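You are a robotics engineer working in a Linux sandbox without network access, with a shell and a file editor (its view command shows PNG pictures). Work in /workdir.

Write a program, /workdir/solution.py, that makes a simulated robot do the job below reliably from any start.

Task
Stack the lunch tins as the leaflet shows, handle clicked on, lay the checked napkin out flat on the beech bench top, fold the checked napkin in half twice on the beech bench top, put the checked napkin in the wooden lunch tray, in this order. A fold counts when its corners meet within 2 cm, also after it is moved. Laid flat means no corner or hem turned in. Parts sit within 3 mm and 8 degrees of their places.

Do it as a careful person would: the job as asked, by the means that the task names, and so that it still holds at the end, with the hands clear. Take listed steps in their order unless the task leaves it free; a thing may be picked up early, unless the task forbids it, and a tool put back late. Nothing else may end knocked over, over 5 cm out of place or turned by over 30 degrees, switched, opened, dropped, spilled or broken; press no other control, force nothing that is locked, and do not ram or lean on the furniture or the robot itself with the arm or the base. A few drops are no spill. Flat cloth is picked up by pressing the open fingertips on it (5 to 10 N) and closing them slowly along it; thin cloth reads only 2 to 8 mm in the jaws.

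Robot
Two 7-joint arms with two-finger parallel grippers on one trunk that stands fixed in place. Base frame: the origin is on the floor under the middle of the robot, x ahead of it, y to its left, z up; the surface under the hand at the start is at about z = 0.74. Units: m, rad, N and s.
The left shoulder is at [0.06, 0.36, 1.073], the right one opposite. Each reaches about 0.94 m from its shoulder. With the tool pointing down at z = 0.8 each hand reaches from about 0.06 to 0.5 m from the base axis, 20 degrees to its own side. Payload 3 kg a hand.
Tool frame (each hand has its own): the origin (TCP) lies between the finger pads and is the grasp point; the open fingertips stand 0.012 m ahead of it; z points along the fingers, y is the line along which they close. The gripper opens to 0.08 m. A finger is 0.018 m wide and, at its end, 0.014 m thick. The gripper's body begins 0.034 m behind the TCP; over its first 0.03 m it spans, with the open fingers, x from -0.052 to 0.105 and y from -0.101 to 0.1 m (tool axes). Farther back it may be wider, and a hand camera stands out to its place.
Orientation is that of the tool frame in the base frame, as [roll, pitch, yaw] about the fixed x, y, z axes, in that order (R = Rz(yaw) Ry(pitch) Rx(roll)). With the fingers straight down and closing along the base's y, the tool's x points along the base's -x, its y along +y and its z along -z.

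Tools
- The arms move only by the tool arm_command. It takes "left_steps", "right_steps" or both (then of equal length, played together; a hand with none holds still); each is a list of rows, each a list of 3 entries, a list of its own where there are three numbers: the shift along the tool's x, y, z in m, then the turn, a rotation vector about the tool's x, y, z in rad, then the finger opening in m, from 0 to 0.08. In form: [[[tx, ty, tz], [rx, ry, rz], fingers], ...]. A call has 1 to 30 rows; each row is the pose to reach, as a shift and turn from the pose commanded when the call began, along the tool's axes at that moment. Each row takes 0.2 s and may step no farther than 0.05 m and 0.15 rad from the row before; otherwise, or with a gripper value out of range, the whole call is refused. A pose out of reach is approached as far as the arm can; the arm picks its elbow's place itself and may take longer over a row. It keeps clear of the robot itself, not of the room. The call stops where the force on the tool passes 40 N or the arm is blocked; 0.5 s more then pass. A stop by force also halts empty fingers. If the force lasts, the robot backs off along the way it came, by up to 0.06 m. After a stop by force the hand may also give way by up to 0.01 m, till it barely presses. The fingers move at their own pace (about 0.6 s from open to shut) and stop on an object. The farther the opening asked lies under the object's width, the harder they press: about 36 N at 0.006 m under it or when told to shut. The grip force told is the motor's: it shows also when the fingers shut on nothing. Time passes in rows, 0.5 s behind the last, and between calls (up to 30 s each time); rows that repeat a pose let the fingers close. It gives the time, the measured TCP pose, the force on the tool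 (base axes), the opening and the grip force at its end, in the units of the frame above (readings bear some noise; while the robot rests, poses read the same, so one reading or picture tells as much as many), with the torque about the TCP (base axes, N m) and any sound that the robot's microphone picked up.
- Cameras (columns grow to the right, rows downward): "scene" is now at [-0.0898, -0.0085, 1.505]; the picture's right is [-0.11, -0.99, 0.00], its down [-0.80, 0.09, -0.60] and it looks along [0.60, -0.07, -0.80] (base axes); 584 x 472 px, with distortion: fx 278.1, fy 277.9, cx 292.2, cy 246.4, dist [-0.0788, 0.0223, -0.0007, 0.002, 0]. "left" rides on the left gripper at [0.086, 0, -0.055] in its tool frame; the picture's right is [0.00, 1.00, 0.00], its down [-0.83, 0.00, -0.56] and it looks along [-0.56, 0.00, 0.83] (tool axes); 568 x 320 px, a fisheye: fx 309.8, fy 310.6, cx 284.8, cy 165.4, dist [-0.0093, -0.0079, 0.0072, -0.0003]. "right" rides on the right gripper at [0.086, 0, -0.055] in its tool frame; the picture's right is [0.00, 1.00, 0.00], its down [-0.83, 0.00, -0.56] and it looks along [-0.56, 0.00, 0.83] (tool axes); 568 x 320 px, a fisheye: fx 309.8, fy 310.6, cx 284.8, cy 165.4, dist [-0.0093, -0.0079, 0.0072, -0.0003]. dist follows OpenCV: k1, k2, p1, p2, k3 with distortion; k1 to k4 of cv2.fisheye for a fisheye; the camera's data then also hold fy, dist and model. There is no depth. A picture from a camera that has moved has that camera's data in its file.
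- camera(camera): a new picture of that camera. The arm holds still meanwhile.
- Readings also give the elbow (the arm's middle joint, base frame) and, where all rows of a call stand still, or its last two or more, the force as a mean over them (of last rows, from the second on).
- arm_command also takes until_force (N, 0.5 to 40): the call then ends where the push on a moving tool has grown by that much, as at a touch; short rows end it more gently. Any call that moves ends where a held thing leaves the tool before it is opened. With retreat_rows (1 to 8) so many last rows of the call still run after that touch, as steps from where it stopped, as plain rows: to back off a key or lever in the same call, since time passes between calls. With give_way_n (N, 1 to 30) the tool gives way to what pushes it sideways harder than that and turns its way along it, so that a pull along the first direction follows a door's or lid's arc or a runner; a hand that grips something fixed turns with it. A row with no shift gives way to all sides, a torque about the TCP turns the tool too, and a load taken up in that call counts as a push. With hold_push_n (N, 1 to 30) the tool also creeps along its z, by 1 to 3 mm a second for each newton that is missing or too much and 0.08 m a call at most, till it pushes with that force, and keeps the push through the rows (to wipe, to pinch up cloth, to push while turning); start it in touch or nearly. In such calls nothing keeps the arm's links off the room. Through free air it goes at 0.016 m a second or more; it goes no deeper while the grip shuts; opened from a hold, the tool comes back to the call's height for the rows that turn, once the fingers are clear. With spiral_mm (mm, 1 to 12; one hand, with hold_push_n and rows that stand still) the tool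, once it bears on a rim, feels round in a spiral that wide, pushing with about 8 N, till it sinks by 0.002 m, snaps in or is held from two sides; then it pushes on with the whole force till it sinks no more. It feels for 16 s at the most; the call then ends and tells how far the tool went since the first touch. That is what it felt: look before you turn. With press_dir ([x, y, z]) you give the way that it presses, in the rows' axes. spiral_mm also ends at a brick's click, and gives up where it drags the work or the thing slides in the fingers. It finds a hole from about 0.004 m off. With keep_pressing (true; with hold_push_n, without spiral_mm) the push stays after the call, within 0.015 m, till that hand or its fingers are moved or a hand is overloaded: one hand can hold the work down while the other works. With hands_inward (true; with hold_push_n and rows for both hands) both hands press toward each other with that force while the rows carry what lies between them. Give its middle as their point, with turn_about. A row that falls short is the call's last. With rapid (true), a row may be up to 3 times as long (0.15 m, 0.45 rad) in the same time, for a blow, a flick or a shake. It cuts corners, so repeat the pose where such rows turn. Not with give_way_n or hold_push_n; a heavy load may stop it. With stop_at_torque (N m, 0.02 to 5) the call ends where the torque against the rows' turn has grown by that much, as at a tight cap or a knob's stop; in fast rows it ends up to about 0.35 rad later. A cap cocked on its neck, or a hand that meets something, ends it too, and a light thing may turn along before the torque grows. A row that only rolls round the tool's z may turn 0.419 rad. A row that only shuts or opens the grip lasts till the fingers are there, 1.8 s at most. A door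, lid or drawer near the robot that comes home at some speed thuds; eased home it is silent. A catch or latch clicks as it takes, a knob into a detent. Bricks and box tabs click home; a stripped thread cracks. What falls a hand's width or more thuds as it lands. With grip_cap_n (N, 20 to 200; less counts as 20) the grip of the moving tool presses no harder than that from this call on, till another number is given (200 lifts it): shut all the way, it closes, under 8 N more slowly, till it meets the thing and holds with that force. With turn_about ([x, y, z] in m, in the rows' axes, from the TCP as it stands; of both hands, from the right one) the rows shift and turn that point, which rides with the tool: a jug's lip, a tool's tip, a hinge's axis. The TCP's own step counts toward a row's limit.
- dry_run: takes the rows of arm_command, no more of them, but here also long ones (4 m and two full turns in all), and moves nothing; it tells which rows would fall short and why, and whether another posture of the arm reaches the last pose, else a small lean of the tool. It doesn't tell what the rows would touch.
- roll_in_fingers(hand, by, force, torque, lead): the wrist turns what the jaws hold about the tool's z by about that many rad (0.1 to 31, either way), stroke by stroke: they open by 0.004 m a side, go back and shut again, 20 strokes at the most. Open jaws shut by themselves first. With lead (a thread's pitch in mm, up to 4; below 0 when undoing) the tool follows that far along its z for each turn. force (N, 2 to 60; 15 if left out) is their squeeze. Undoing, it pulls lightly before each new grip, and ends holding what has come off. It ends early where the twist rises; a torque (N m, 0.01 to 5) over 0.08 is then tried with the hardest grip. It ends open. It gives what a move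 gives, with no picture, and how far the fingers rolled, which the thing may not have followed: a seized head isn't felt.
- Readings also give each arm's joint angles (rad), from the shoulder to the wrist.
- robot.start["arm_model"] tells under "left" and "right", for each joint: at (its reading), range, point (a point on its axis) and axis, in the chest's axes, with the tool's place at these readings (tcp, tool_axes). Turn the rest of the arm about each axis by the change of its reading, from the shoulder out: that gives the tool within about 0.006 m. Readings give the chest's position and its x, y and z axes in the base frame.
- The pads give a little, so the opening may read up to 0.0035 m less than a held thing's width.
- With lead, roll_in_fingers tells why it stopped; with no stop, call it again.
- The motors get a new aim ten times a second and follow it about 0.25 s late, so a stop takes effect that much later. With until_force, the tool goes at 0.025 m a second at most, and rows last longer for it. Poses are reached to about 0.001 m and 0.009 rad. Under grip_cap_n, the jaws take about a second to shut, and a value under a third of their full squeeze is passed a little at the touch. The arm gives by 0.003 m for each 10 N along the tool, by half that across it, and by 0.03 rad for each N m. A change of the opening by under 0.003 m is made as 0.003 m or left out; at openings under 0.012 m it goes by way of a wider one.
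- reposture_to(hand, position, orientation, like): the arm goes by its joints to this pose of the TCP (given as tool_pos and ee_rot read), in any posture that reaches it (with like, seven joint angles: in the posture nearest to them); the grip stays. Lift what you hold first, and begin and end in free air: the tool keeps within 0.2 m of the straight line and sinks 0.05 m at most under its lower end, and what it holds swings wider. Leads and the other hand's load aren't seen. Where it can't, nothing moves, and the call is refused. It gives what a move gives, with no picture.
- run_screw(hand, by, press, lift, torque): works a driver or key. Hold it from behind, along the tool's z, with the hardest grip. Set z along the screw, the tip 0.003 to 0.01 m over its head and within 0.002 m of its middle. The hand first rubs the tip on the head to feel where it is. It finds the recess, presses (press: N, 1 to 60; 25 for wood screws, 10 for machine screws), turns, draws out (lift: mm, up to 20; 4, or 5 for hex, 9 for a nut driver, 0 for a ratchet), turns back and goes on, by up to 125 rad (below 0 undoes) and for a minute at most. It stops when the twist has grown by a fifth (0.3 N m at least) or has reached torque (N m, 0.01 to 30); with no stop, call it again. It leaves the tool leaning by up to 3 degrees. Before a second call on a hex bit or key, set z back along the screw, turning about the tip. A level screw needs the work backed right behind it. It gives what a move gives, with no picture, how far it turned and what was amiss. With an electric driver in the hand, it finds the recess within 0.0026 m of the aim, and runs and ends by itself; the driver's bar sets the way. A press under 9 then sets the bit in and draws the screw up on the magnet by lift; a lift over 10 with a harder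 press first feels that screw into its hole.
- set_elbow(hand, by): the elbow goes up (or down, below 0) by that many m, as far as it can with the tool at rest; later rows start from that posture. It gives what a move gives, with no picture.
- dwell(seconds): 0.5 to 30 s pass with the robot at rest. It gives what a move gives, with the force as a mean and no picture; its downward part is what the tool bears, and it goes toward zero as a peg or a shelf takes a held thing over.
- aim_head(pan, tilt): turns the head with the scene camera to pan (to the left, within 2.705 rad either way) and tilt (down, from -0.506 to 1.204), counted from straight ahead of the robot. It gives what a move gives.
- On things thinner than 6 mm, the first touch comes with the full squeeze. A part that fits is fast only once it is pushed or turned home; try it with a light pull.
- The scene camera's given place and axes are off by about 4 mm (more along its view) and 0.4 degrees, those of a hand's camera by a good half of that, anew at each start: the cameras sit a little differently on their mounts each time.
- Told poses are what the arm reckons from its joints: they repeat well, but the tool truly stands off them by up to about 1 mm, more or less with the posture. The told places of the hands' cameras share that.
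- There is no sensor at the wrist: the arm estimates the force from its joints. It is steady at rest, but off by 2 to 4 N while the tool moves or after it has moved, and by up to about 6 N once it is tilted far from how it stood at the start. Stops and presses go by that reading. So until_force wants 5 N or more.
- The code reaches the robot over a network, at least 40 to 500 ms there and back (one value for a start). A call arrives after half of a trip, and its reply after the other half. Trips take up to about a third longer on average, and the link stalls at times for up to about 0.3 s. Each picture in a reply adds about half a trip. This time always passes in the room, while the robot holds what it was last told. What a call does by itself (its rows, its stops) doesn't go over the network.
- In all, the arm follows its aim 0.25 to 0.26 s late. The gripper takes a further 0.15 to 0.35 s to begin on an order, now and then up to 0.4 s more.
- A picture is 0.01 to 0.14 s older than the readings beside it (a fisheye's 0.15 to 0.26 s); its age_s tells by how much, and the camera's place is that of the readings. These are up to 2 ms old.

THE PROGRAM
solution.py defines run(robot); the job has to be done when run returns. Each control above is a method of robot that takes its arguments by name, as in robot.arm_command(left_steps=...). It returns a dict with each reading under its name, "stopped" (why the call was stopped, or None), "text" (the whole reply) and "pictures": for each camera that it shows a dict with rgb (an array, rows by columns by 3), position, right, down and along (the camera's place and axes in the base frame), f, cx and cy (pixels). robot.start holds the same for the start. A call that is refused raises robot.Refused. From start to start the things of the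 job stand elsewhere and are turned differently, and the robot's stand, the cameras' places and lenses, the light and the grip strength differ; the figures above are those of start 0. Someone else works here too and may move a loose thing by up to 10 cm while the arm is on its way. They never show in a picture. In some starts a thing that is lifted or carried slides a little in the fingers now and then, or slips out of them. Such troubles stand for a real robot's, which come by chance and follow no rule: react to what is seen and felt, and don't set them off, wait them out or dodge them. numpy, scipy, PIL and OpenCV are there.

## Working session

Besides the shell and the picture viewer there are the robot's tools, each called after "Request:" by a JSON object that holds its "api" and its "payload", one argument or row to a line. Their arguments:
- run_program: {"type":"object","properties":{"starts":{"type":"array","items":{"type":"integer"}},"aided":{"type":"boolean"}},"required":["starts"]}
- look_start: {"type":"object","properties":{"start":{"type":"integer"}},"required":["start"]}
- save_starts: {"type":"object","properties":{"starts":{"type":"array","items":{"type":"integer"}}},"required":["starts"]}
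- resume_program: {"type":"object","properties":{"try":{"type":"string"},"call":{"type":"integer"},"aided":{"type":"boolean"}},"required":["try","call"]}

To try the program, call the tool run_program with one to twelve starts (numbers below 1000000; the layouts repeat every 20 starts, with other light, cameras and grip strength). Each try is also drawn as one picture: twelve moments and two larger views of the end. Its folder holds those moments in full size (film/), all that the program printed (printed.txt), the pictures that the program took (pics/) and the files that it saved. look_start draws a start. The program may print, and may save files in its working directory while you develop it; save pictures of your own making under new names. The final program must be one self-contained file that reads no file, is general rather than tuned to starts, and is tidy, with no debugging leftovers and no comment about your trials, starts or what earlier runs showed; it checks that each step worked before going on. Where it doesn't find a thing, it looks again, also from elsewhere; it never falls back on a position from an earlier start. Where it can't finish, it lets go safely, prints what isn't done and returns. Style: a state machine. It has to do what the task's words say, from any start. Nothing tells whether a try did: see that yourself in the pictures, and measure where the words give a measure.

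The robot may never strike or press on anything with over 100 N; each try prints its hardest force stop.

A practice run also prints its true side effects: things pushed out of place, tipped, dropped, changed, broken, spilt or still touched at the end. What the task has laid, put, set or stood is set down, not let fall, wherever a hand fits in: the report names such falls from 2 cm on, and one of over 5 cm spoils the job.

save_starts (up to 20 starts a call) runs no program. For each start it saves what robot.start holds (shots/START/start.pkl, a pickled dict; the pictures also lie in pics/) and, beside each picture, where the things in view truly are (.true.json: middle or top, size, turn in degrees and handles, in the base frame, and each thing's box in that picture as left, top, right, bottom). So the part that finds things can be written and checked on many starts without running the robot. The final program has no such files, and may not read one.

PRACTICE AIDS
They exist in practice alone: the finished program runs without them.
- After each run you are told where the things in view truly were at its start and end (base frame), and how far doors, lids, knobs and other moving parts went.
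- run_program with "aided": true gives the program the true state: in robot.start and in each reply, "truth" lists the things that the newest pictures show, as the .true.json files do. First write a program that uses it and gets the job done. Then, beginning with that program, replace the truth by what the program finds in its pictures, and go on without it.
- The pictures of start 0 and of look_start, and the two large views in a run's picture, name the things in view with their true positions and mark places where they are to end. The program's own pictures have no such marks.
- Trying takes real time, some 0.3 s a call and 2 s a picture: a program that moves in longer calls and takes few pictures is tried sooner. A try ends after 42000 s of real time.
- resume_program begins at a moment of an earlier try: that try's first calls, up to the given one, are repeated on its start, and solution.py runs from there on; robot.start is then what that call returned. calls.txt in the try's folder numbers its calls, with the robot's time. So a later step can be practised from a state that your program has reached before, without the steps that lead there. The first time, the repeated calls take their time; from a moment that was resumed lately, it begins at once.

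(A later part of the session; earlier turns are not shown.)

```bash
cd /workdir; cat dev/p7_napkin.py
```

```text
# ---------------------------------------------------------------- handling the napkin

ONE_LAYER = 0.0012
TWO_LAYERS = 0.00235
CLOSE_PITCH = 0.2
WIDE_PITCH = 0.33
CLOSE_SPAN = 0.14
HALF = NAPKIN / 2
GATHER = 0.033
TUCKS = {1: (GATHER, 0.0012), 2: (GATHER, 0.0017), 4: (0.037, 0.0025)}
RIDGE_OPENING = 0.045
RIDGE_SPAN = NAPKIN - 0.056
RISE = 0.0
DROP = 0.008


@dataclass(frozen=True)
class Lay:
    """A way to lay down cloth that hangs from both hands; side tells which way across their line they draw it."""
    middle: np.ndarray
    angle: float
    side: int
    span: float
    length: float
    pitch: float = 0.0
    extra: float = 0.05
    drop: float = 0.004
    floor: float = BENCH_Z
    twists: tuple = (0.0, 0.0)

    @property
    def way(self):
        return across(heading(self.angle)) * self.side

    @property
    def end(self):
        return self.middle + self.way * (self.length - GATHER) / 2

    def path(self):
        """How far behind its last place and how high the held edge is on its way down."""
        return ((self.length + self.extra, self.length + 0.027), (self.length - 0.02, self.length - 0.033),
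                (0.035, 0.022 + self.drop), (0, self.drop))

    def stations(self):
        """Poses of the hands from where the cloth hangs free to where it lies with its middle in place."""
        return [{hand: pose.within_reach(hand, min(0.08 + 2.5 * up, 0.6)) for hand, pose in pair(
            self.end - self.way * back, self.angle, self.span, self.floor + FINGERTIP + up, 0.0, self.pitch, self.twists).items()}
            for back, up in self.path()]

    def footprint(self, width):
        return rectangle(self.middle - self.way * self.extra / 2, self.angle, width, self.length + GATHER + self.extra)


class Drape(Lay):
    """A lay that draws the lower half out backward and then lays the held half over it."""

    def path(self):
        return ((-0.104, 0.346), (-0.024, 0.286), (0.21, 0.15), (0.17, 0.15),
                (0.148 - RISE / 2, 0.148 + RISE / 2), (0.03, 0.03 + RISE), (0, self.drop))

    def footprint(self, width):
        return rectangle(self.middle + self.way * 0.01, self.angle, width, self.length + GATHER + 0.06)


def edge_toward(quad, way):
    """The left and right corner of a four-sided figure's edge that faces a way."""
    ends = sorted(np.argsort(quad @ way)[2:], key=lambda k: -quad[k, 1])
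    return [Corner(quad[k], unit(unit(quad[k - 1] - quad[k]) + unit(quad[k - 3] - quad[k])), np.pi / 2, 0) for k in ends]


class Napkin:
    """Lays the napkin out, folds it and puts it in the tray."""

    def __init__(self, arms, room):
        self.arms, self.room = arms, room
        board_edge = room.board.rim()[:, 1].min()
        self.site = vec(max(0.565, room.near + 0.24), min(board_edge - 0.25, room.right + 0.52))
        self.last_seen = self.site
        self.rest = Pose(vec(0.45, self.site[1] + 0.45, 1.1), -0.5)
        self.trail_start = vec(max(0.42, room.near + 0.11), self.site[1] + 0.17)
        self.trail_way = unit(self.site + (0.08, -0.33) - self.trail_start)
        self.quad = self.hems_hand = self.to_fold = None
        self.berth = self.plan_berth()
        self.strip, self.drape = self.plan_strip(), self.plan_drape()

    # ------------------------------------------------------------ looking

    def glance(self, hand, at, half, cell=0.0012):
        return Cloth(Plan(self.arms.look(hand), at, half, self.room.level(at) + 0.002, cell))

    def look(self, at=None, distance=0.58):
        """The whole napkin from above; if it is cut off or missing, from other places too."""
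        places = [self.last_seen if at is None else at, self.site, self.room.tray.centre, self.site + (-0.15, 0.15),
                  self.site + (0.15, 0.0)]
        cloth = None
        for attempt in range(7):
            place = places.pop(0)
            views = (viewpoint(vec(place + (0.04 * distance, 0), BENCH_Z), distance, 0.0, slant)
                     for slant in (0.1, 0.2, 0.0, 0.3, 0.4, -0.1, 0.5))
            view, _ = best(views, lambda pose: pose.reach("right"), 0.01)
            self.arms.travel({"right": view, "left": self.rest}, self.room, leeway=0.2)
            cloth = self.glance("right", place, 0.55 * distance, distance / 400)
            if cloth.area and (not cloth.cut.any() or attempt >= 2):
                self.last_seen = cloth.middle
                return cloth
            if cloth.area:
                places.insert(0, cloth.middle + (0.02 * attempt, 0))
            distance = min(distance * 1.25, 0.62)
            if not places:
                break
        raise Trouble("the napkin is not to be seen")

    def close_look(self, hand, corner):
        """A corner as the hand that hovers over it sees it, and the cloth round it."""
        cloth = self.glance(hand, corner.tip, 0.12, 0.0008)
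        near = [k for k in cloth.corners if dist(k.tip, corner.tip) < 0.03]
        return min(near, key=lambda k: dist(k.tip, corner.tip), default=corner), cloth

    # ------------------------------------------------------------ taking and laying

    def holds(self, hand, least=ONE_LAYER):
        return self.arms.pose[hand].opening == 0 and least < self.arms.width(hand) < 0.03

    def press(self, grips, inward=None, force=8):
        """Set the open fingertips on the cloth and shut them; with inward, the inner finger stays put."""
        arms = self.arms
        arms.follow({hand: [grip.shifted(z=0.011), grip] for hand, grip in grips.items()}, ease=3)
        rows = {hand: [grip] * 5 + [grip.but(opening=0.0)] for hand, grip in grips.items()}
        if inward is not None:
            shares = 0.2, 0.4, 0.6, 0.8, 1, 1, 1, 1, 1
            rows = {hand: [grip] * 4 + [grip.but(opening=grip.opening * (1 - shut)).shifted(*inward * grip.opening * moved / 2)
                                        for shut, moved in zip(shares, (0, *shares))] for hand, grip in grips.items()}
        arms.play(rows, hold_push_n=force, grip_cap_n=25)
        if max(arms.width(hand) for hand in grips) > 0.005:
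            arms.play({hand: [arms.pose[hand].but(opening=0.0)] * 3 for hand in grips}, hold_push_n=force)

    def hover(self, grips):
        """Bring the open hands just over their grips; gives these at the height where the fingertips touch."""
        grips = {hand: grip.at_height(self.room.level(grip.point[:2]) + FINGERTIP + 0.0015 + 0.009 * np.hypot(*grip.lean))
                 for hand, grip in grips.items()}
        self.arms.travel({hand: grip.shifted(z=0.085) for hand, grip in grips.items()}, self.room)
        self.arms.follow({hand: [grip.shifted(z=0.03)] for hand, grip in grips.items()})
        return grips

    def lift_off(self, hands):
        """Lift the shut hands a little; tells whether they all hold cloth."""
        arms = self.arms
        arms.play(arms.rows({hand: [arms.pose[hand].but(opening=0.0).shifted(z=z) for z in (0.015, 0.04)] for hand in hands}, 0.13))
        return all(self.holds(hand) for hand in hands)

    def pinch(self, grips, inward=None, force=8):
        """Take cloth off the bench and lift it a little; across an edge, one hand shuts after the other."""
        grips = self.hover(grips)
        if inward is None or len(grips) == 1:
            self.press(grips, inward, force)
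        else:
            self.press({"right": grips["right"]}, inward, force)
            slack = unit(grips["left"].point - grips["right"].point)[:2] * 0.004
            self.arms.play({"right": [self.arms.pose["right"].but(opening=0.0).shifted(*slack, 0.007)]})
            self.press({"left": grips["left"]}, inward, force)
        return self.lift_off(list(grips))

    def hem_grip(self, hand, spot, inward, yaw, layers=1):
        """A grip across an edge: one finger just outside it on the bench, the other on the cloth."""
        gather, thickness = TUCKS[layers]
        opening = gather + 0.011
        roll = -thickness / (opening + 0.009) * across(inward)
        return Pose(vec(spot + inward * (gather - opening / 2), self.room.level(spot) + FINGERTIP),
                    nearest_angle(yaw, -SIDE[hand] * 1.2, 2 * np.pi), opening, roll)

    def tip_grip(self, hand, corner, side, upper=False):
        """A grip across one hem of a corner and the way it closes; for the upper layer alone, a leaned one beside it."""
        hem = corner.hem(side)
        inward = -side * across(hem)
        grip = self.hem_grip(hand, corner.tip + hem * 0.016, inward, bearing(hem))
        if upper:
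            return Pose(grip.point + vec(hem * 0.006 + inward * 0.023, 0), grip.yaw, 0.036).pitched(CLOSE_PITCH), None
        return grip, inward

    def take_one_layer(self, hand, grip, inward):
        if self.pinch({hand: grip}, inward) and (inward is None or not self.holds(hand, TWO_LAYERS)):
            return True
        self.put_back([hand])
        return False

    def edge_grips(self, left, right, layers=1, cloths=None):
        """Grips of both hands across the edge between two corners, the way they close, and the side the edge faces."""
        edge = unit(right.tip - left.tip)
        side = np.sign(across(edge) @ (left.inward + right.inward))
        inward = across(edge) * side
        middle, span = (left.tip + right.tip) / 2, dist(right.tip, left.tip) - 0.032
        if layers > 1:
            hems = left.tip if self.hems_hand == "left" else right.tip
            middle, span = hems + unit(middle - hems) * (0.02 + CLOSE_SPAN / 2), CLOSE_SPAN
        grips = {}
        for hand, pose in pair(middle, bearing(-edge), span, 0).items():
            spot = cloths[hand].edge_at(pose.point[:2], inward) if cloths else None
            grips[hand] = self.hem_grip(hand, pose.point[:2] if spot is None else spot, inward, pose.yaw, layers)
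        return grips, inward, side

    def view_edge(self, left, right, layers=1):
        """The same as edge_grips, after a close look by both hands."""
        grips = self.edge_grips(left, right, layers)[0]
        if layers > 1:
            grips = {hand: grip.shifted(*-0.03 * heading(grip.yaw)).pitched(0.1) for hand, grip in grips.items()}
        self.arms.travel({hand: grip.shifted(z=0.12) for hand, grip in grips.items()}, self.room)
        corners, cloths = zip(self.close_look("left", left), self.close_look("right", right))
        return self.edge_grips(*corners, layers, dict(zip(HANDS, cloths)))

    def take_hem(self, left, right):
        """Both hands take a hem; gives the side it faces, or 0 if they missed."""
        grips, inward, side = self.view_edge(left, right)
        if self.pinch(grips, inward):
            return side
        self.put_back(HANDS)
        return 0

    def corner_grip(self, hand, corner, depth, opening):
        spot = corner.tip + corner.inward * depth
        return Pose(vec(spot, self.room.level(spot) + FINGERTIP), easy_yaw(hand, bearing(corner.inward)), opening)

    def release(self, hands, outward=(0.0, 0.0)):
        """Open the hands, with the inner fingers staying put, and lift them."""
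        arms = self.arms
        start = {hand: arms.pose[hand] for hand in hands}
        arms.play({hand: [pose.but(opening=0.034).shifted(*np.multiply(outward, by)) for by in (0, 0.008, 0.015)]
                   for hand, pose in start.items()})
        arms.follow({hand: [arms.pose[hand].shifted(z=z) for z in (0.03, 0.09)] for hand in hands}, leeway=0.2)

    def put_back(self, hands):
        """Set down what was only just lifted."""
        self.arms.follow({hand: [self.arms.pose[hand].shifted(z=-0.025)] for hand in hands}, ease=2)
        self.release(hands)

    def let_go(self):
        """After trouble: lower what is still held onto the free bench and open the hands."""
        arms = self.arms
        arms.pose = {hand: arms.measured(hand) for hand in HANDS}
        holding = [hand for hand in HANDS if self.holds(hand)]
        for hand in HANDS:
            if hand not in holding:
                pose = arms.pose[hand].but(opening=0.04)
                aside = Pose(vec(0.45, self.site[1] + 0.45 * SIDE[hand], 1.1), -0.5 * SIDE[hand])
                arms.go(hand, pose, pose.at_height(max(pose.point[2], 1.0)), aside, leeway=1)
        if holding:
            shift = self.site - np.mean([arms.pose[hand].point[:2] for hand in holding], 0)
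            high = {hand: arms.pose[hand].at_height(max(arms.pose[hand].point[2], 1.0)) for hand in holding}
            low = {hand: pose.shifted(*shift) for hand, pose in high.items()}
            arms.follow({hand: [high[hand], low[hand], low[hand].at_height(0.8)] for hand in holding}, leeway=1)
            self.release(holding)
        self.last_seen = self.site

    def ease(self, lay):
        stations = lay.stations()
        between = {hand: stations[2][hand].toward(stations[1][hand], 0.15) for hand in HANDS}
        return min(self.room.ease(poses) for poses in stations + [between]) + 0.005

    def plan_lay(self, wishes, width, leeway=0.3, step=0.02, then=lambda lay: 1):
        """The lay nearest to a wished one that suits both arms and what follows, with the cloth on the free bench."""
        def margin(lay):
            gap = self.room.floor_gap(lay.footprint(width))
            for test in (then, self.ease):
                gap = gap - 0.02 if gap < -0.02 else min(gap, test(lay))
            return gap

        changes = product(np.arange(-4, 5) * step, np.arange(-4, 5) * step, np.arange(-2, 3) * leeway / 2)
        changes = sorted(changes, key=lambda c: np.hypot(c[0], c[1]) + 0.15 * abs(c[2]))
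        lay, ease = best((replace(wish, middle=wish.middle + (x, y), angle=wish.angle + twist)
                          for x, y, twist in changes for wish in wishes), margin)
        log('  plan', lay.middle, np.degrees(lay.angle), lay.side, ease)
        return lay

    def hoist(self, lay):
        """Lift the cloth in both hands till it hangs, and bring it to where the lay begins."""
        arms = self.arms
        first = lay.stations()[0]
        left, right = (arms.pose[hand].point for hand in HANDS)
        middle, span = (left + right) / 2, dist(left, right)
        angle = nearest_angle(bearing(left - right), np.pi / 2, 2 * np.pi)
        twists = vec(arms.pose["left"].yaw + np.pi, arms.pose["right"].yaw) - angle
        goal = (first["left"].point + first["right"].point) / 2
        top = max(goal[2], middle[2])
        route = [{hand: arms.pose[hand].at_height(middle[2] + min(0.14, top - middle[2])) for hand in HANDS}]
        for share in (0.25, 0.5, 0.75):
            z = min(top, route[0]["left"].point[2] + 0.5 * share)
            poses = pair(middle[:2] + (goal - middle)[:2] * share, angle + (lay.angle - angle) * share,
                         span + (lay.span - span) * share, z, 0.0, lay.pitch, twists + (lay.twists - twists) * share)
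            route.append({hand: pose.within_reach(hand, 0.4) for hand, pose in poses.items()})
        self.draw(route + [first])

    def draw(self, stations, **options):
        self.arms.follow({hand: [poses[hand] for poses in stations] for hand in HANDS}, leeway=0.03, **options)
< truncated lines 295-356 >
... gives its twist, or None."""
        way, held = self.trail_way, self.arms.pose["right"]
        near = self.trail_start + way * 0.14
        view = viewpoint(vec(near, BENCH_Z), 0.34, bearing(way), 0.45).within_reach("left")
        for attempt in range(3):
            self.arms.travel({"left": view}, self.room, leeway=0.1)
            cloth = self.glance("left", near, 0.24)
            if not len(cloth.outline):
                break
            tip = cloth.outline[np.argmin(cloth.outline @ way)]
            ends = [k for k in cloth.corners if (k.tip - tip) @ way < 0.025 and k.inward @ way > 0.5]
            end = max(ends, key=lambda k: k.grade, default=Corner(tip, way, np.pi / 2, 0))
            scoop = self.corner_grip("left", end, 0.03 + 0.003 * attempt, 0.065)
            grips = [(*self.tip_grip("left", end, side), side * np.pi / 4)
                     for side in cloth.sides(end) if end.grade > 0.5 and not attempt] + [(scoop, None, 0.0)]
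            (grip, inward, twist), ease = best(grips, lambda entry: self.room.ease({"left": entry[0], "right": held}), 0)
            log('  span', dist(scoop.point, held.point), end.grade, twist)
            if dist(scoop.point, held.point) < least or ease < -0.01:
                break
            if self.pinch({"left": grip}, inward):
                return twist
            self.release(["left"])
        return None

    def take_diagonal(self, cloth):
        """Get opposite corners into the hands; gives the twists of both."""
        corners = sorted(cloth.corners, key=lambda k: 1.5 * k.tip[1] - k.grade)
        for least in (0.355, 0.355, 0.345, 0.3):
            twist = self.take_first_corner(corners)
            self.draw_out(twist)
            left_twist = self.take_far_end(least)
            if left_twist is not None:
                return left_twist, twist
            corners = self.leave_on_trail(twist)
        raise Trouble("no opposite corners were caught")

    def take_apex(self, lay):
        """The left hand takes the upper point of the triangle; gives the side to which its hem faces."""
        near = lay.middle - lay.way * 0.1
        held = self.arms.pose["right"]
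        view = viewpoint(vec(near, BENCH_Z), 0.3, bearing(held.point[:2] - near), 0.55).within_reach("left")
        for upper in (False, True, False, True):
            self.arms.travel({"left": view}, self.room, leeway=0.1)
            corners = self.glance("left", near, 0.2).corners
            if not corners:
                break
            apex = max(corners, key=lambda k: 0.05 * k.grade - k.tip @ lay.way)
            side = max((-1, 1), key=lambda s: apex.hem(s) @ (held.point[:2] - apex.tip))
            grip, inward = self.tip_grip("left", apex, side, upper)
            grip, ease = best([grip, grip.pitched(0.1 if upper else CLOSE_PITCH)],
                              lambda g: self.room.ease({"left": g, "right": held}))
            if ease < -0.01:
                break
            if self.take_one_layer("left", grip, inward):
                return -side
        raise Trouble("no second corner was caught")

    def open_up(self, cloth):
        """From a heap by way of a triangle to two neighbouring corners."""
        twists = self.take_diagonal(cloth)
        span = min(self.span() + 0.01, 0.435)
        wish = Lay(self.site + (0.006, 0), np.radians(80), -1, span, 0.235, CLOSE_PITCH, drop=0.031, twists=twists)
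        lay = self.plan_lay([wish], span - 0.05, 0.1)
        self.lay(lay, ["left"])
        side = self.take_apex(lay)
        self.spread(side, 0.31, twists[1] - side * np.pi / 4 if twists[1] else 0.0)

    def lay_again(self, cloth):
        """Lay the napkin anew from its neatest hem; tells whether one was within reach."""
        def margin(ends):
            grips = self.edge_grips(*ends)[0]
            left, right = (grips[hand].point[:2] for hand in HANDS)
            return min(self.room.ease(grips), left[1] - right[1] + 0.1, self.room.floor_gap(np.array([left, right])) - 0.02)

        for hem in cloth.hems():
            ends, ease = best((hem, hem[::-1]), margin, 1)
            if ease > -0.008:
                side = self.take_hem(*ends)
                if side:
                    self.spread(side, 0.316)
                return True
        return False

    def flatten(self):
        relays = 0
        for _ in range(9):
            cloth = self.look()
            match, lack = cloth.flatness()
            log('flat?', cloth.area / NAPKIN ** 2, match, lack, len(cloth.hems()))
            if match > 0.5 and lack < 0.014 + 0.0015 * relays and cloth.area > 0.95 * NAPKIN ** 2:
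                return cloth
            if cloth.area > 0.62 * NAPKIN ** 2 and relays < 4 and self.lay_again(cloth):
                relays += 1
            else:
                relays = 0
                self.open_up(cloth)
        raise Trouble("the napkin does not lie flat")

    # ------------------------------------------------------------ folding

    def on_border(self, cloth, grips):
        """The grips moved, after a close look, onto the nearest border between the checks."""
        along = unit(grips["left"].point - grips["right"].point)[:2]
        way = across(along)
        self.arms.travel({hand: grip.shifted(*SIDE[hand] * along * 0.01, 0.1) for hand, grip in grips.items()}, self.room)
        spots = {hand: grip.point[:2] - SIDE[hand] * along * 0.025 for hand, grip in grips.items()}
        border = nearest_angle(0, np.angle(sum(np.exp(1j * cloth.phase(spot, way)) for spot in spots.values())))
        close = {hand: self.glance(hand, grips[hand].point[:2], 0.09, 0.0008) for hand in HANDS}
        beyond = {hand: nearest_angle(close[hand].phase(spots[hand], way) - border, 0, 2 * np.pi) for hand in HANDS}
        log('  border', [(round(nearest_angle(cloth.phase(spots[h], way) - border, 0, 2 * np.pi) / np.pi * CHECK * 1000), round(beyond[h] / np.pi * CHECK * 1000)) for h in HANDS])
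        return {hand: grips[hand].shifted(*-way * CHECK * beyond[hand] / np.pi) for hand in HANDS}

    @staticmethod
    def stack_ease(lay, width, way, room):
        """How well the hands can take the laid napkin by its edge that faces a way, one upright and one leaned away."""
        left, right = (end.tip for end in edge_toward(rectangle(lay.middle, lay.angle, width, HALF)[::6], way))
        poses = pair((left + right) / 2, bearing(left - right), CLOSE_SPAN, BENCH_Z + FINGERTIP, 0.044)
        return min(room.ease({**poses, hand: poses[hand].pitched(WIDE_PITCH)}) for hand in HANDS)

    def plan_strip(self):
        """Where to lay the once folded napkin, so that both hands reach its far end."""
        wishes = [Lay(self.site + (-0.04, 0.04), np.radians(30), side, RIDGE_SPAN, 0.155, extra=0.07) for side in (1, -1)]
        return self.plan_lay(wishes, NAPKIN, 0.18, 0.015, lambda lay: self.stack_ease(lay, NAPKIN, heading(lay.angle), self.room))

    def plan_drape(self):
        """Where to fold the second time, so that the napkin can be taken by that fold with the tray alongside."""
        later = replace(self.room, tray=self.berth)

        def beside_tray(lay):
            gap = self.berth.gap(rectangle(lay.middle, lay.angle, HALF, HALF)).min() - 0.01
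            return min(gap, self.stack_ease(lay, HALF, -lay.way, later))

        wish = Drape(self.site + (-0.02, 0.08), np.pi / 2, -1, CLOSE_SPAN, HALF - GATHER, CLOSE_PITCH, drop=DROP)
        return self.plan_lay([wish], HALF, 0.4, 0.02, beside_tray)

    def fold_once(self, cloth):
        """Pinch a ridge along the middle, lift it so that the halves hang together, and lay them down."""
        def ridge(quad):
            depths = np.array([0.03, NAPKIN - 0.03]) / NAPKIN
            a, b = (cloth.halfway(*(quad[:2] + (quad[:1:-1] - quad[:2]) * depth)) for depth in depths)
            a, b = (crossing((a, unit(b - a)), fit_line(hem)) for hem in (quad[:2], quad[2:]))
            return pair((a + b) / 2, nearest_angle(bearing(b - a), np.pi / 2), dist(a, b) - 0.05, BENCH_Z + FINGERTIP, RIDGE_OPENING)

        ridges = sorted((ridge(np.roll(cloth.quad(), k, 0)) for k in (0, 1)), key=lambda grips: -np.sin(grips["right"].yaw))
        if not self.pinch(self.on_border(cloth, best(ridges, self.room.ease, 0)[0]), force=10):
            self.put_back(HANDS)
            raise Trouble("the napkin's middle was not caught")
        self.lay(self.strip)
        self.hems_hand = "right" if self.strip.way[1] > 0 else "left"
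        self.folded(NAPKIN, HALF)

    def folded(self, length, width):
        """Look at the folded napkin from above; it has to be neat and of that size."""
        cloth = self.look(distance=0.22 + 0.75 * length)
        quad = cloth.quad()
        if quad is not None:
            if dist(quad[0], quad[1]) < dist(quad[1], quad[2]):
                quad = np.roll(quad, 1, 0)
            excess = np.linalg.norm(quad - np.roll(quad, -1, 0), axis=1) - (length, width, length, width)
            log('folded', np.int32(excess * 1000), cloth.area / (length * width))
            if abs(excess).max() < 0.022 and abs(cloth.area / (length * width) - 1) < 0.09:
                self.quad = quad
                return
        raise Trouble("the fold is not neat")

    def span(self):
        return dist(*(self.arms.pose[hand].point for hand in HANDS))

    def left_behind(self, hand, grip, inward):
        """Whether cloth still lies where a hand has just gathered it up."""
        edge = grip.point[:2] + inward * (0.011 - grip.opening / 2)
        cloth = self.glance(hand, edge, 0.1, 0.0008)
        depth, aside = np.mgrid[0.004:0.013:0.002, -0.006:0.013:0.003].reshape(2, -1)
        share = cloth.plan.at(cloth.mask, edge + np.outer(depth, inward) + np.outer(aside, heading(grip.yaw))).mean()
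        log('  behind', hand, share)
        return share > 0.4

    def take_stack(self, way, layers):
        """Both hands take the folded napkin by an edge. Only upright fingers catch all layers, so they take turns."""
        arms = self.arms
        grips, inward, _ = self.view_edge(*edge_toward(self.quad, way), layers)
        holding = []
        for hand in sorted(HANDS, key=lambda h: h != self.hems_hand):
            self.press(self.hover({hand: grips[hand]}), inward)
            holding.append(hand)
            raised = arms.pose[hand].shifted(z=0.012)
            arms.go(hand, raised, raised.pitched(WIDE_PITCH if hand == self.hems_hand else CLOSE_PITCH))
            missed = self.left_behind(hand, grips[hand], inward)
            if not self.holds(hand) or missed and hand == self.hems_hand:
                self.release(holding, -inward)
                self.part_hands()
                return False
        if not self.lift_off(HANDS):
            raise Trouble("the napkin slipped")
        return True

    def onto_lower_half(self, lay):
        """The drape moved so that the held end comes down on the end that lies on the bench."""
        cloths = [self.glance(hand, lay.middle + lay.way * 0.03, 0.17, 0.001) for hand in HANDS]

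        def edge(spot, inward, leeway):
            seen = [cloth.edge_at(spot, inward, leeway) for cloth in cloths]
            log('   edge', [None if point is None else int((point - spot) @ -inward * 1000) for point in seen])
            seen = [point for point in seen if point is not None]
            if not seen:
                raise Trouble("the napkin's lower half is not to be seen")
            return np.mean(seen, 0)

        outward = heading(lay.angle), -heading(lay.angle)
        ends = [edge(lay.end + lay.way * GATHER + way * 0.05, -lay.way, 0.07) for way in outward]
        sides = [edge(end - lay.way * 0.04 + way * 0.038, -way, 0.04) for end, way in zip(ends, outward)]
        moved = replace(lay, angle=nearest_angle(bearing(ends[0] - ends[1]), lay.angle))
        hems = sides[HANDS.index(self.hems_hand)] - SIDE[self.hems_hand] * heading(moved.angle) * (0.02 + CLOSE_SPAN / 2)
        middle = crossing((ends[0], heading(moved.angle)), (hems, moved.way))
        log('  lower', np.int32((middle - lay.way * GATHER - lay.end) * 1000), round(np.degrees(moved.angle - lay.angle)), round(dist(*sides) * 1000))
        return replace(moved, middle=moved.middle + middle - moved.way * GATHER - moved.end)

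    def spy(self):
        pass

    def fold_twice(self):
        """Lift the napkin by its far end, draw its lower half out on the bench and lay the held half over it."""
        for _ in range(3):
            way = unit(self.quad[0] + self.quad[3] - self.quad[1] - self.quad[2])
            if self.take_stack(way * np.sign(way[0]), 2):
                return self.fold_over()
            self.folded(NAPKIN, HALF)
        raise Trouble("the napkin's lower layer was not caught")

    def fold_over(self):
        self.hoist(self.drape)
        self.draw(self.drape.stations()[1:4])
        lay = self.onto_lower_half(self.drape)
        self.draw(lay.stations()[4:], speed=0.15, ease=3)
        self.spy()
        self.release(HANDS, lay.way)
        self.to_fold, self.last_seen = -lay.way, lay.middle
        self.part_hands()
        self.folded(HALF, HALF)

    def part_hands(self):
        apart = unit(self.arms.pose["left"].point - self.arms.pose["right"].point)[:2] * 0.04
        raised = {hand: self.arms.pose[hand].shifted(z=0.1) for hand in HANDS}
        self.arms.follow({hand: [pose, pose.shifted(*SIDE[hand] * apart, 0.02)] for hand, pose in raised.items()}, leeway=0.2)

    # ------------------------------------------------------------ into the tray

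    @staticmethod
    def tray_lay(tray):
        """A lay that draws the napkin's lower end in over the rim."""
        return Lay(tray.centre, tray.yaw + np.pi / 2, 1, CLOSE_SPAN, 0.14, CLOSE_PITCH, 0.09, floor=TRAY_FLOOR + 0.002)

    def plan_berth(self):
        """The place farthest to the right where both hands reach into the tray."""
        def margin(tray):
            gap = self.room.floor_gap(tray.rim(), tray=False) + 0.012
            return gap - 0.02 if gap < 0 else min(gap, self.ease(self.tray_lay(tray)))

        places = product(np.arange(-0.41, -0.2, 0.015), np.arange(0.405, 0.57, 0.015), (0.0, 0.2))
        berth, ease = best((Square(vec(x, y), yaw, TRAY_HALF) for y, x, yaw in places), margin, 0.01)
        log('  berth', berth.centre, berth.yaw, ease)
        return berth

    def put_in_tray(self):
        self.last_seen = self.quad.mean(0)
        for _ in range(3):
            self.folded(HALF, HALF)
            if self.take_stack(self.to_fold, 4):
                self.lay(self.tray_lay(self.room.tray))
                self.part_hands()
                return self.check_in_tray()
        raise Trouble("the folded napkin was not caught")

    def check_in_tray(self):
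        self.last_seen = self.room.tray.centre
        self.folded(HALF, HALF)
        if self.room.tray.gap(self.quad).max() > 0:
            raise Trouble("the napkin is not inside the tray")
```

```bash
cd /workdir; sed -n 290,360p dev/p7_napkin.py; cat dev/x_48.py dev/x_v.py dev/x_room.py dev/dbg.py
```

```text
            route.append({hand: pose.within_reach(hand, 0.4) for hand, pose in poses.items()})
        self.draw(route + [first])

    def draw(self, stations, **options):
        self.arms.follow({hand: [poses[hand] for poses in stations] for hand in HANDS}, leeway=0.03, **options)
        if not all(self.holds(hand) for hand in HANDS):
            raise Trouble("the napkin slipped")

    def lay(self, lay, hands=HANDS):
        """Let the cloth hang, draw it down onto its place, and open the hands."""
        self.hoist(lay)
        self.draw(lay.stations()[1:], ease=3)
        self.release(hands, lay.way)
        self.last_seen = lay.middle

    def spread(self, side, span, twist=0.0):
        """Lay the napkin out from the two neighbouring corners in the hands."""
        angle = np.pi / 2 + np.clip(-0.1 - self.site[1], 0, 0.2)
        self.lay(self.plan_lay([Lay(self.site, angle, side, span, NAPKIN - GATHER, extra=0.06, drop=0.014, twists=(0, twist))], NAPKIN))

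    # ------------------------------------------------------------ laying it flat

    def suits(self, hand, grip):
        return self.room.ease({hand: grip}) > -0.01 and grip.point[0] > self.room.near + 0.03

    def take_first_corner(self, corners):
        """The right hand takes one of these corners, or else any part; gives how its yaw differs from the corner's middle line."""
        corners = [k for k in corners if self.suits("right", self.corner_grip("right", k, 0.02, 0.05))]
        for corner, upper in product(corners[:2], (False, True)):
            self.arms.travel({"right": self.corner_grip("right", corner, 0.0, OPEN).shifted(z=0.15)}, self.room)
            corner, close = self.close_look("right", corner)
            grips = [(*self.tip_grip("right", corner, side, upper), side * np.pi / 4)
                     for side in close.sides(corner) if corner.grade > 0.3]
            grips.append((self.corner_grip("right", corner, 0.03, 0.055).pitched(CLOSE_PITCH * upper), None, 0.0))
            grip, inward, twist = next((entry for entry in grips if self.suits("right", entry[0])), (None,) * 3)
            if grip and self.take_one_layer("right", grip, inward):
                return twist
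        for yaw in (0.0, 0.8, 1.6):
            grip = Pose(vec(self.look().middle, BENCH_Z + FINGERTIP), yaw, 0.05).pitched(CLOSE_PITCH)
            if self.suits("right", grip) and self.take_one_layer("right", grip, None):
                return 0.0
        raise Trouble("the napkin was not caught")

    def trail(self, twist, *steps):
        """The right hand carries the hanging napkin through places along and above the trail."""
        path = [Pose(vec(self.trail_start + self.trail_way * along, BENCH_Z + up), bearing(-self.trail_way) + twist, 0.0)
                for along, up in steps]
        self.arms.go("right", *(pose.within_reach("right") for pose in path), leeway=0.05)
        if not self.holds("right"):
            raise Trouble("the napkin slipped")

    def draw_out(self, twist):
        """Let the napkin hang from the right hand and draw it along the bench, so that its far corner comes last."""
        self.arms.go("right", self.arms.pose["right"].shifted(z=0.12), leeway=0.05)
        self.trail(twist, (0.08, 0.45), (0.0, 0.51), (0.07, 0.41), (0.25, 0.35), (0.46, 0.17), (0.53, 0.13))

    def leave_on_trail(self, twist):
        """Set the drawn-out napkin down; gives the corners at its trailing end."""
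        self.arms.travel({"left": self.rest}, self.room, leeway=0.2)
        self.trail(twist, (0.42, 0.05))
        self.release(["right"])
        cloth = self.look(self.trail_start + self.trail_way * 0.25, 0.5)
        end = (cloth.outline @ self.trail_way).min()
        return sorted((k for k in cloth.corners if k.tip @ self.trail_way < end + 0.04), key=lambda k: -k.grade)

    def take_far_end(self, least):
        """The left hand takes the trailing corner if that is far enough from the right one; gives its twist, or None."""
        way, held = self.trail_way, self.arms.pose["right"]
        near = self.trail_start + way * 0.14
        view = viewpoint(vec(near, BENCH_Z), 0.34, bearing(way), 0.45).within_reach("left")
        for attempt in range(3):
class TNapkin(Napkin):
    def plan_strip(s): pass
    def plan_drape(s): pass
    def hoist(s,lay):
        super().hoist(lay)
        s.hung()
    def hung(s): s.arms.look('scene')
    def folded(s,a,b):
        look=s.look
        def keep(*x,**k): s.cloth=look(*x,**k); return s.cloth
        s.look=keep
        try: super().folded(a,b)
        finally: del s.look
    def zip(self,cloth):
        arms=self.arms
        spine, hem = sorted((self.quad[:2], self.quad[:1:-1]), key=lambda edge: -edge.mean(0) @ self.to_fold)
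        to_spine = across(unit(spine[1] - spine[0])); to_spine *= np.sign(to_spine @ self.to_fold)
        middle = crossing((cloth.halfway(*(0.8 * spine + 0.2 * hem)), to_spine), fit_line(hem))
        grips=pair(middle+to_spine*(0.018+CLOSE_SPAN/2),nearest_angle(bearing(to_spine),np.pi/2),CLOSE_SPAN,BENCH_Z+FINGERTIP,RIDGE_OPENING,CLOSE_PITCH)
        grips = self.on_border(cloth, grips)
        H,S = sorted(HANDS, key=lambda hand: grips[hand].point[:2] @ to_spine)
        m=grips[H].point[:2]-to_spine*0.018
        e=self.glance(H,m,0.09,0.0008).edge_at(m,to_spine); log('hem',m,e); m=e
        arms.go(S,arms.pose[S].shifted(*to_spine*0.04))
        def stance(depth,opening,up):
            p=Pose(np.zeros(3),grips[H].yaw,opening).pitched(HP)
            return p.but(point=vec(m+to_spine*(depth+0.009),BENCH_Z+up+0.009*HP)-FINGERTIP*p.axes[:,2])
        self.press(self.hover({H:stance(0.008,G1,0)}))
        p=arms.pose[H]
        arms.go(H,p.shifted(z=0.012),p.shifted(*to_spine*PUSH,0.012),speed=0.06)
        b=self.glance(H,m,0.09,0.0008).edge_at(m,to_spine); b=(b-m)@to_spine if b is not None else 0.005; log('lower hem',b*1000)
        arms.go(H,arms.pose[H].shifted(*to_spine*(b+EXPOSE-PUSH),-0.002),speed=0.06); arms.look(H)
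        p=arms.pose[H]
        arms.play({H:[p.but(opening=G2)]*3}); arms.look(H)
        q=p.but(opening=G2).shifted(*to_spine*(LAP-EXPOSE-0.008))
        arms.go(H,q,q.shifted(z=-0.004),speed=0.06); arms.look(H)
        q=arms.pose[H]
        arms.play({H:[q]*6+[q.but(opening=0.0)]},hold_push_n=8,grip_cap_n=25)
        arms.go(H,arms.pose[H].shifted(z=0.009)); arms.look(H)
        s=grips[S].but(point=vec(arms.pose[H].point[:2]+to_spine*CLOSE_SPAN,0.76))
        self.press(self.hover({S:s}),force=10)
        self.lift_off(HANDS); arms.look(H); arms.look(S)
def run(robot):
    r=Spy(robot); r.cloth=1; arms=Arms(r); room=ROOM
    k=TNapkin(arms,room); tray=Tray(arms,room); room.tray=tray.parking
    k.to_fold=across(heading(np.radians(150))); k.last_seen=vec(.565,-.12)
    k.folded(NAPKIN,HALF); lay=Lay(vec(0.55,-0.06),np.pi/2,1,CLOSE_SPAN,0.153,CLOSE_PITCH,0.1)
    k.zip(k.cloth)
    with suppress(Trouble):
        k.lay(lay); k.part_hands(); k.folded(HALF,HALF)
G1=0.036;G2=0.052;HP=0.25;PUSH=0.022;EXPOSE=0.011;LAP=0.002
ROOM=Room(0.2080,-0.6400,Square(vec(0.4080,0.3640),0.044,0.160),Square(vec(0.3760,-0.3560),-0.087,0.125),np.array([[0.584, -0.5, 0.018, 0.771], [0.584, -0.428, 0.018, 0.771], [0.608, -0.476, 0.018, 0.775], [0.632, -0.524, 0.018, 0.775], [0.632, -0.452, 0.018, 0.775], [0.656, -0.5, 0.018, 0.775], [0.656, -0.428, 0.018, 0.775], [0.68, -0.452, 0.018, 0.775], [0.704, -0.452, 0.018, 0.775], [0.728, -0.452, 0.018, 0.775], [0.656, 0.508, 0.018, 0.771], [0.68, 0.388, 0.018, 0.782], [0.68, 0.46, 0.018, 0.799], [0.704, 0.22, 0.018, 0.766], [0.704, 0.292, 0.018, 0.782], [0.704, 0.364, 0.018, 0.805], [0.704, 0.436, 0.018, 0.827], [0.704, 0.508, 0.018, 0.838], [0.728, 0.148, 0.018, 0.777], [0.728, 0.22, 0.018, 0.799], [0.728, 0.292, 0.018, 0.816], [0.728, 0.364, 0.018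, 0.838], [0.728, 0.436, 0.018, 0.861], [0.728, 0.508, 0.018, 0.872], [0.752, 0.124, 0.018, 0.805], [0.752, 0.196, 0.018, 0.827], [0.752, 0.268, 0.018, 0.844], [0.752, 0.388, 0.018, 0.883], [0.752, 0.46, 0.018, 0.9], [0.752, 0.532, 0.018, 0.855], [0.776, 0.148, 0.018, 0.844], [0.776, 0.22, 0.018, 0.866], [0.776, 0.292, 0.018, 0.883], [0.776, 0.412, 0.018, 0.922], [0.776, 0.484, 0.018, 0.939], [0.8, 0.1, 0.018, 0.861], [0.8, 0.172, 0.018, 0.889], [0.8, 0.244, 0.018, 0.906], [0.8, 0.316, 0.018, 0.928], [0.8, 0.388, 0.018, 0.95], [0.8, 0.46, 0.018, 0.967], [0.8, 0.532, 0.018, 0.922], [0.824, 0.172, 0.018, 0.922], [0.824, 0.244, 0.018, 0.939], [0.824, 0.316, 0.018, 0.962], [0.824, 0.388, 0.018, 0.984], [0.824, 0.46, 0.018, 1.001], [0.824, 0.532, 0.018, 0.956], [0.848, 0.172, 0.018, 0.956], [0.848, 0.244, 0.018, 0.973], [0.848, 0.316, 0.018, 0.995], [0.848, 0.388, 0.018, 1.01], [0.848, 0.46, 0.018, 1.01], [0.872, 0.148, 0.018, 0.978], [0.872, 0.22, 0.018, 1.001], [0.872, 0.292, 0.018, 1.01], [0.872, 0.364, 0.018, 0.978], [0.896, 0.148, 0.018, 1.01], [0.896, 0.22, 0.018, 1.01], [0.336, 0.334, 0.008, 0.914], [0.342, 0.222, 0.008, 0.914], [0.339, 0.278, 0.048, 0.917]]))


# ---- development only
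import os, pickle
START=int(os.getcwd().split('start')[-1].split('_')[0]) if 'start' in os.getcwd().split('/')[-1] else 0
def log(*a):
    with open('log.txt','a') as f: print(*[np.round(x,4).tolist() if isinstance(x,(np.ndarray,float)) else x for x in a],file=f)
LIMIT=[1e9]
class Quit(Exception): pass
class Spy:
    def __init__(s,robot):
        s.r=robot; s.start=robot.start; s.Refused=robot.Refused; s.last=robot.start; s.n=0; s.truth={t['name']:t for t in robot.start.get('truth',[])}; s.calls=0; s.cloth=0
    def __getattr__(s,name):
        def call(**k):
            if s.last.get('t',0)>LIMIT[0]: print('time limit'); raise Quit()
            r=getattr(s.r,name)(**k); s.calls+=1
            if 'hold_push_n' in k and s.cloth: log('   [%d t=%.0f] press'%(s.calls,r['t']),[(h[0],round(r[h+'_gripper_width']*1000,1),round(r[h+'_tool_pos'][2]*1000-740,1),round(r[h+'_wrist_force'][2])) for h in HANDS if h+'_steps' in k])
            if 't' in r: s.last=r
            if r.get('stopped'): log('   [%d t=%.1f] %s'%(s.calls,s.last['t'],r['stopped'][:90]))
            if name=='camera':
                import inspect
                fn=[f.function for f in inspect.stack()[1:6] if not f.function.startswith(('look','<','view','glance'))][0]
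                for t in r.get('truth',[]): s.truth[t['name']]=t
                d=dict(r); d['readings']={a:b for a,b in s.last.items() if a not in('pictures','truth')}
                pickle.dump(d,open('%03d_%s.pkl'%(s.calls,fn),'wb'))
                t=next((t for t in r.get('truth',[]) if 'napkin' in t['name']),None)
                if t and s.cloth:
                    c=np.array(t['own_corners']); 
                    line='%s open %.2f top %.3f'%(fn,t['lies_open'],t['top_z'])+' '+str(np.int32(c*1000-[0,0,741]).tolist()).replace(' ','')
                    d=sorted(dist(a,b) for a,b in combinations(c,2))
                    if t['lies_open']<0.56: line+=' S%d'%(d[-1]*1000) if d[-1]<0.12 else ' P%d,%d'%(d[0]*1000,d[1]*1000)
                    if line!=getattr(s,'line',0): log('   [%d t=%.1f] '%(s.calls,s.last['t'])+line)
                    s.line=line
            return r
        return call
```

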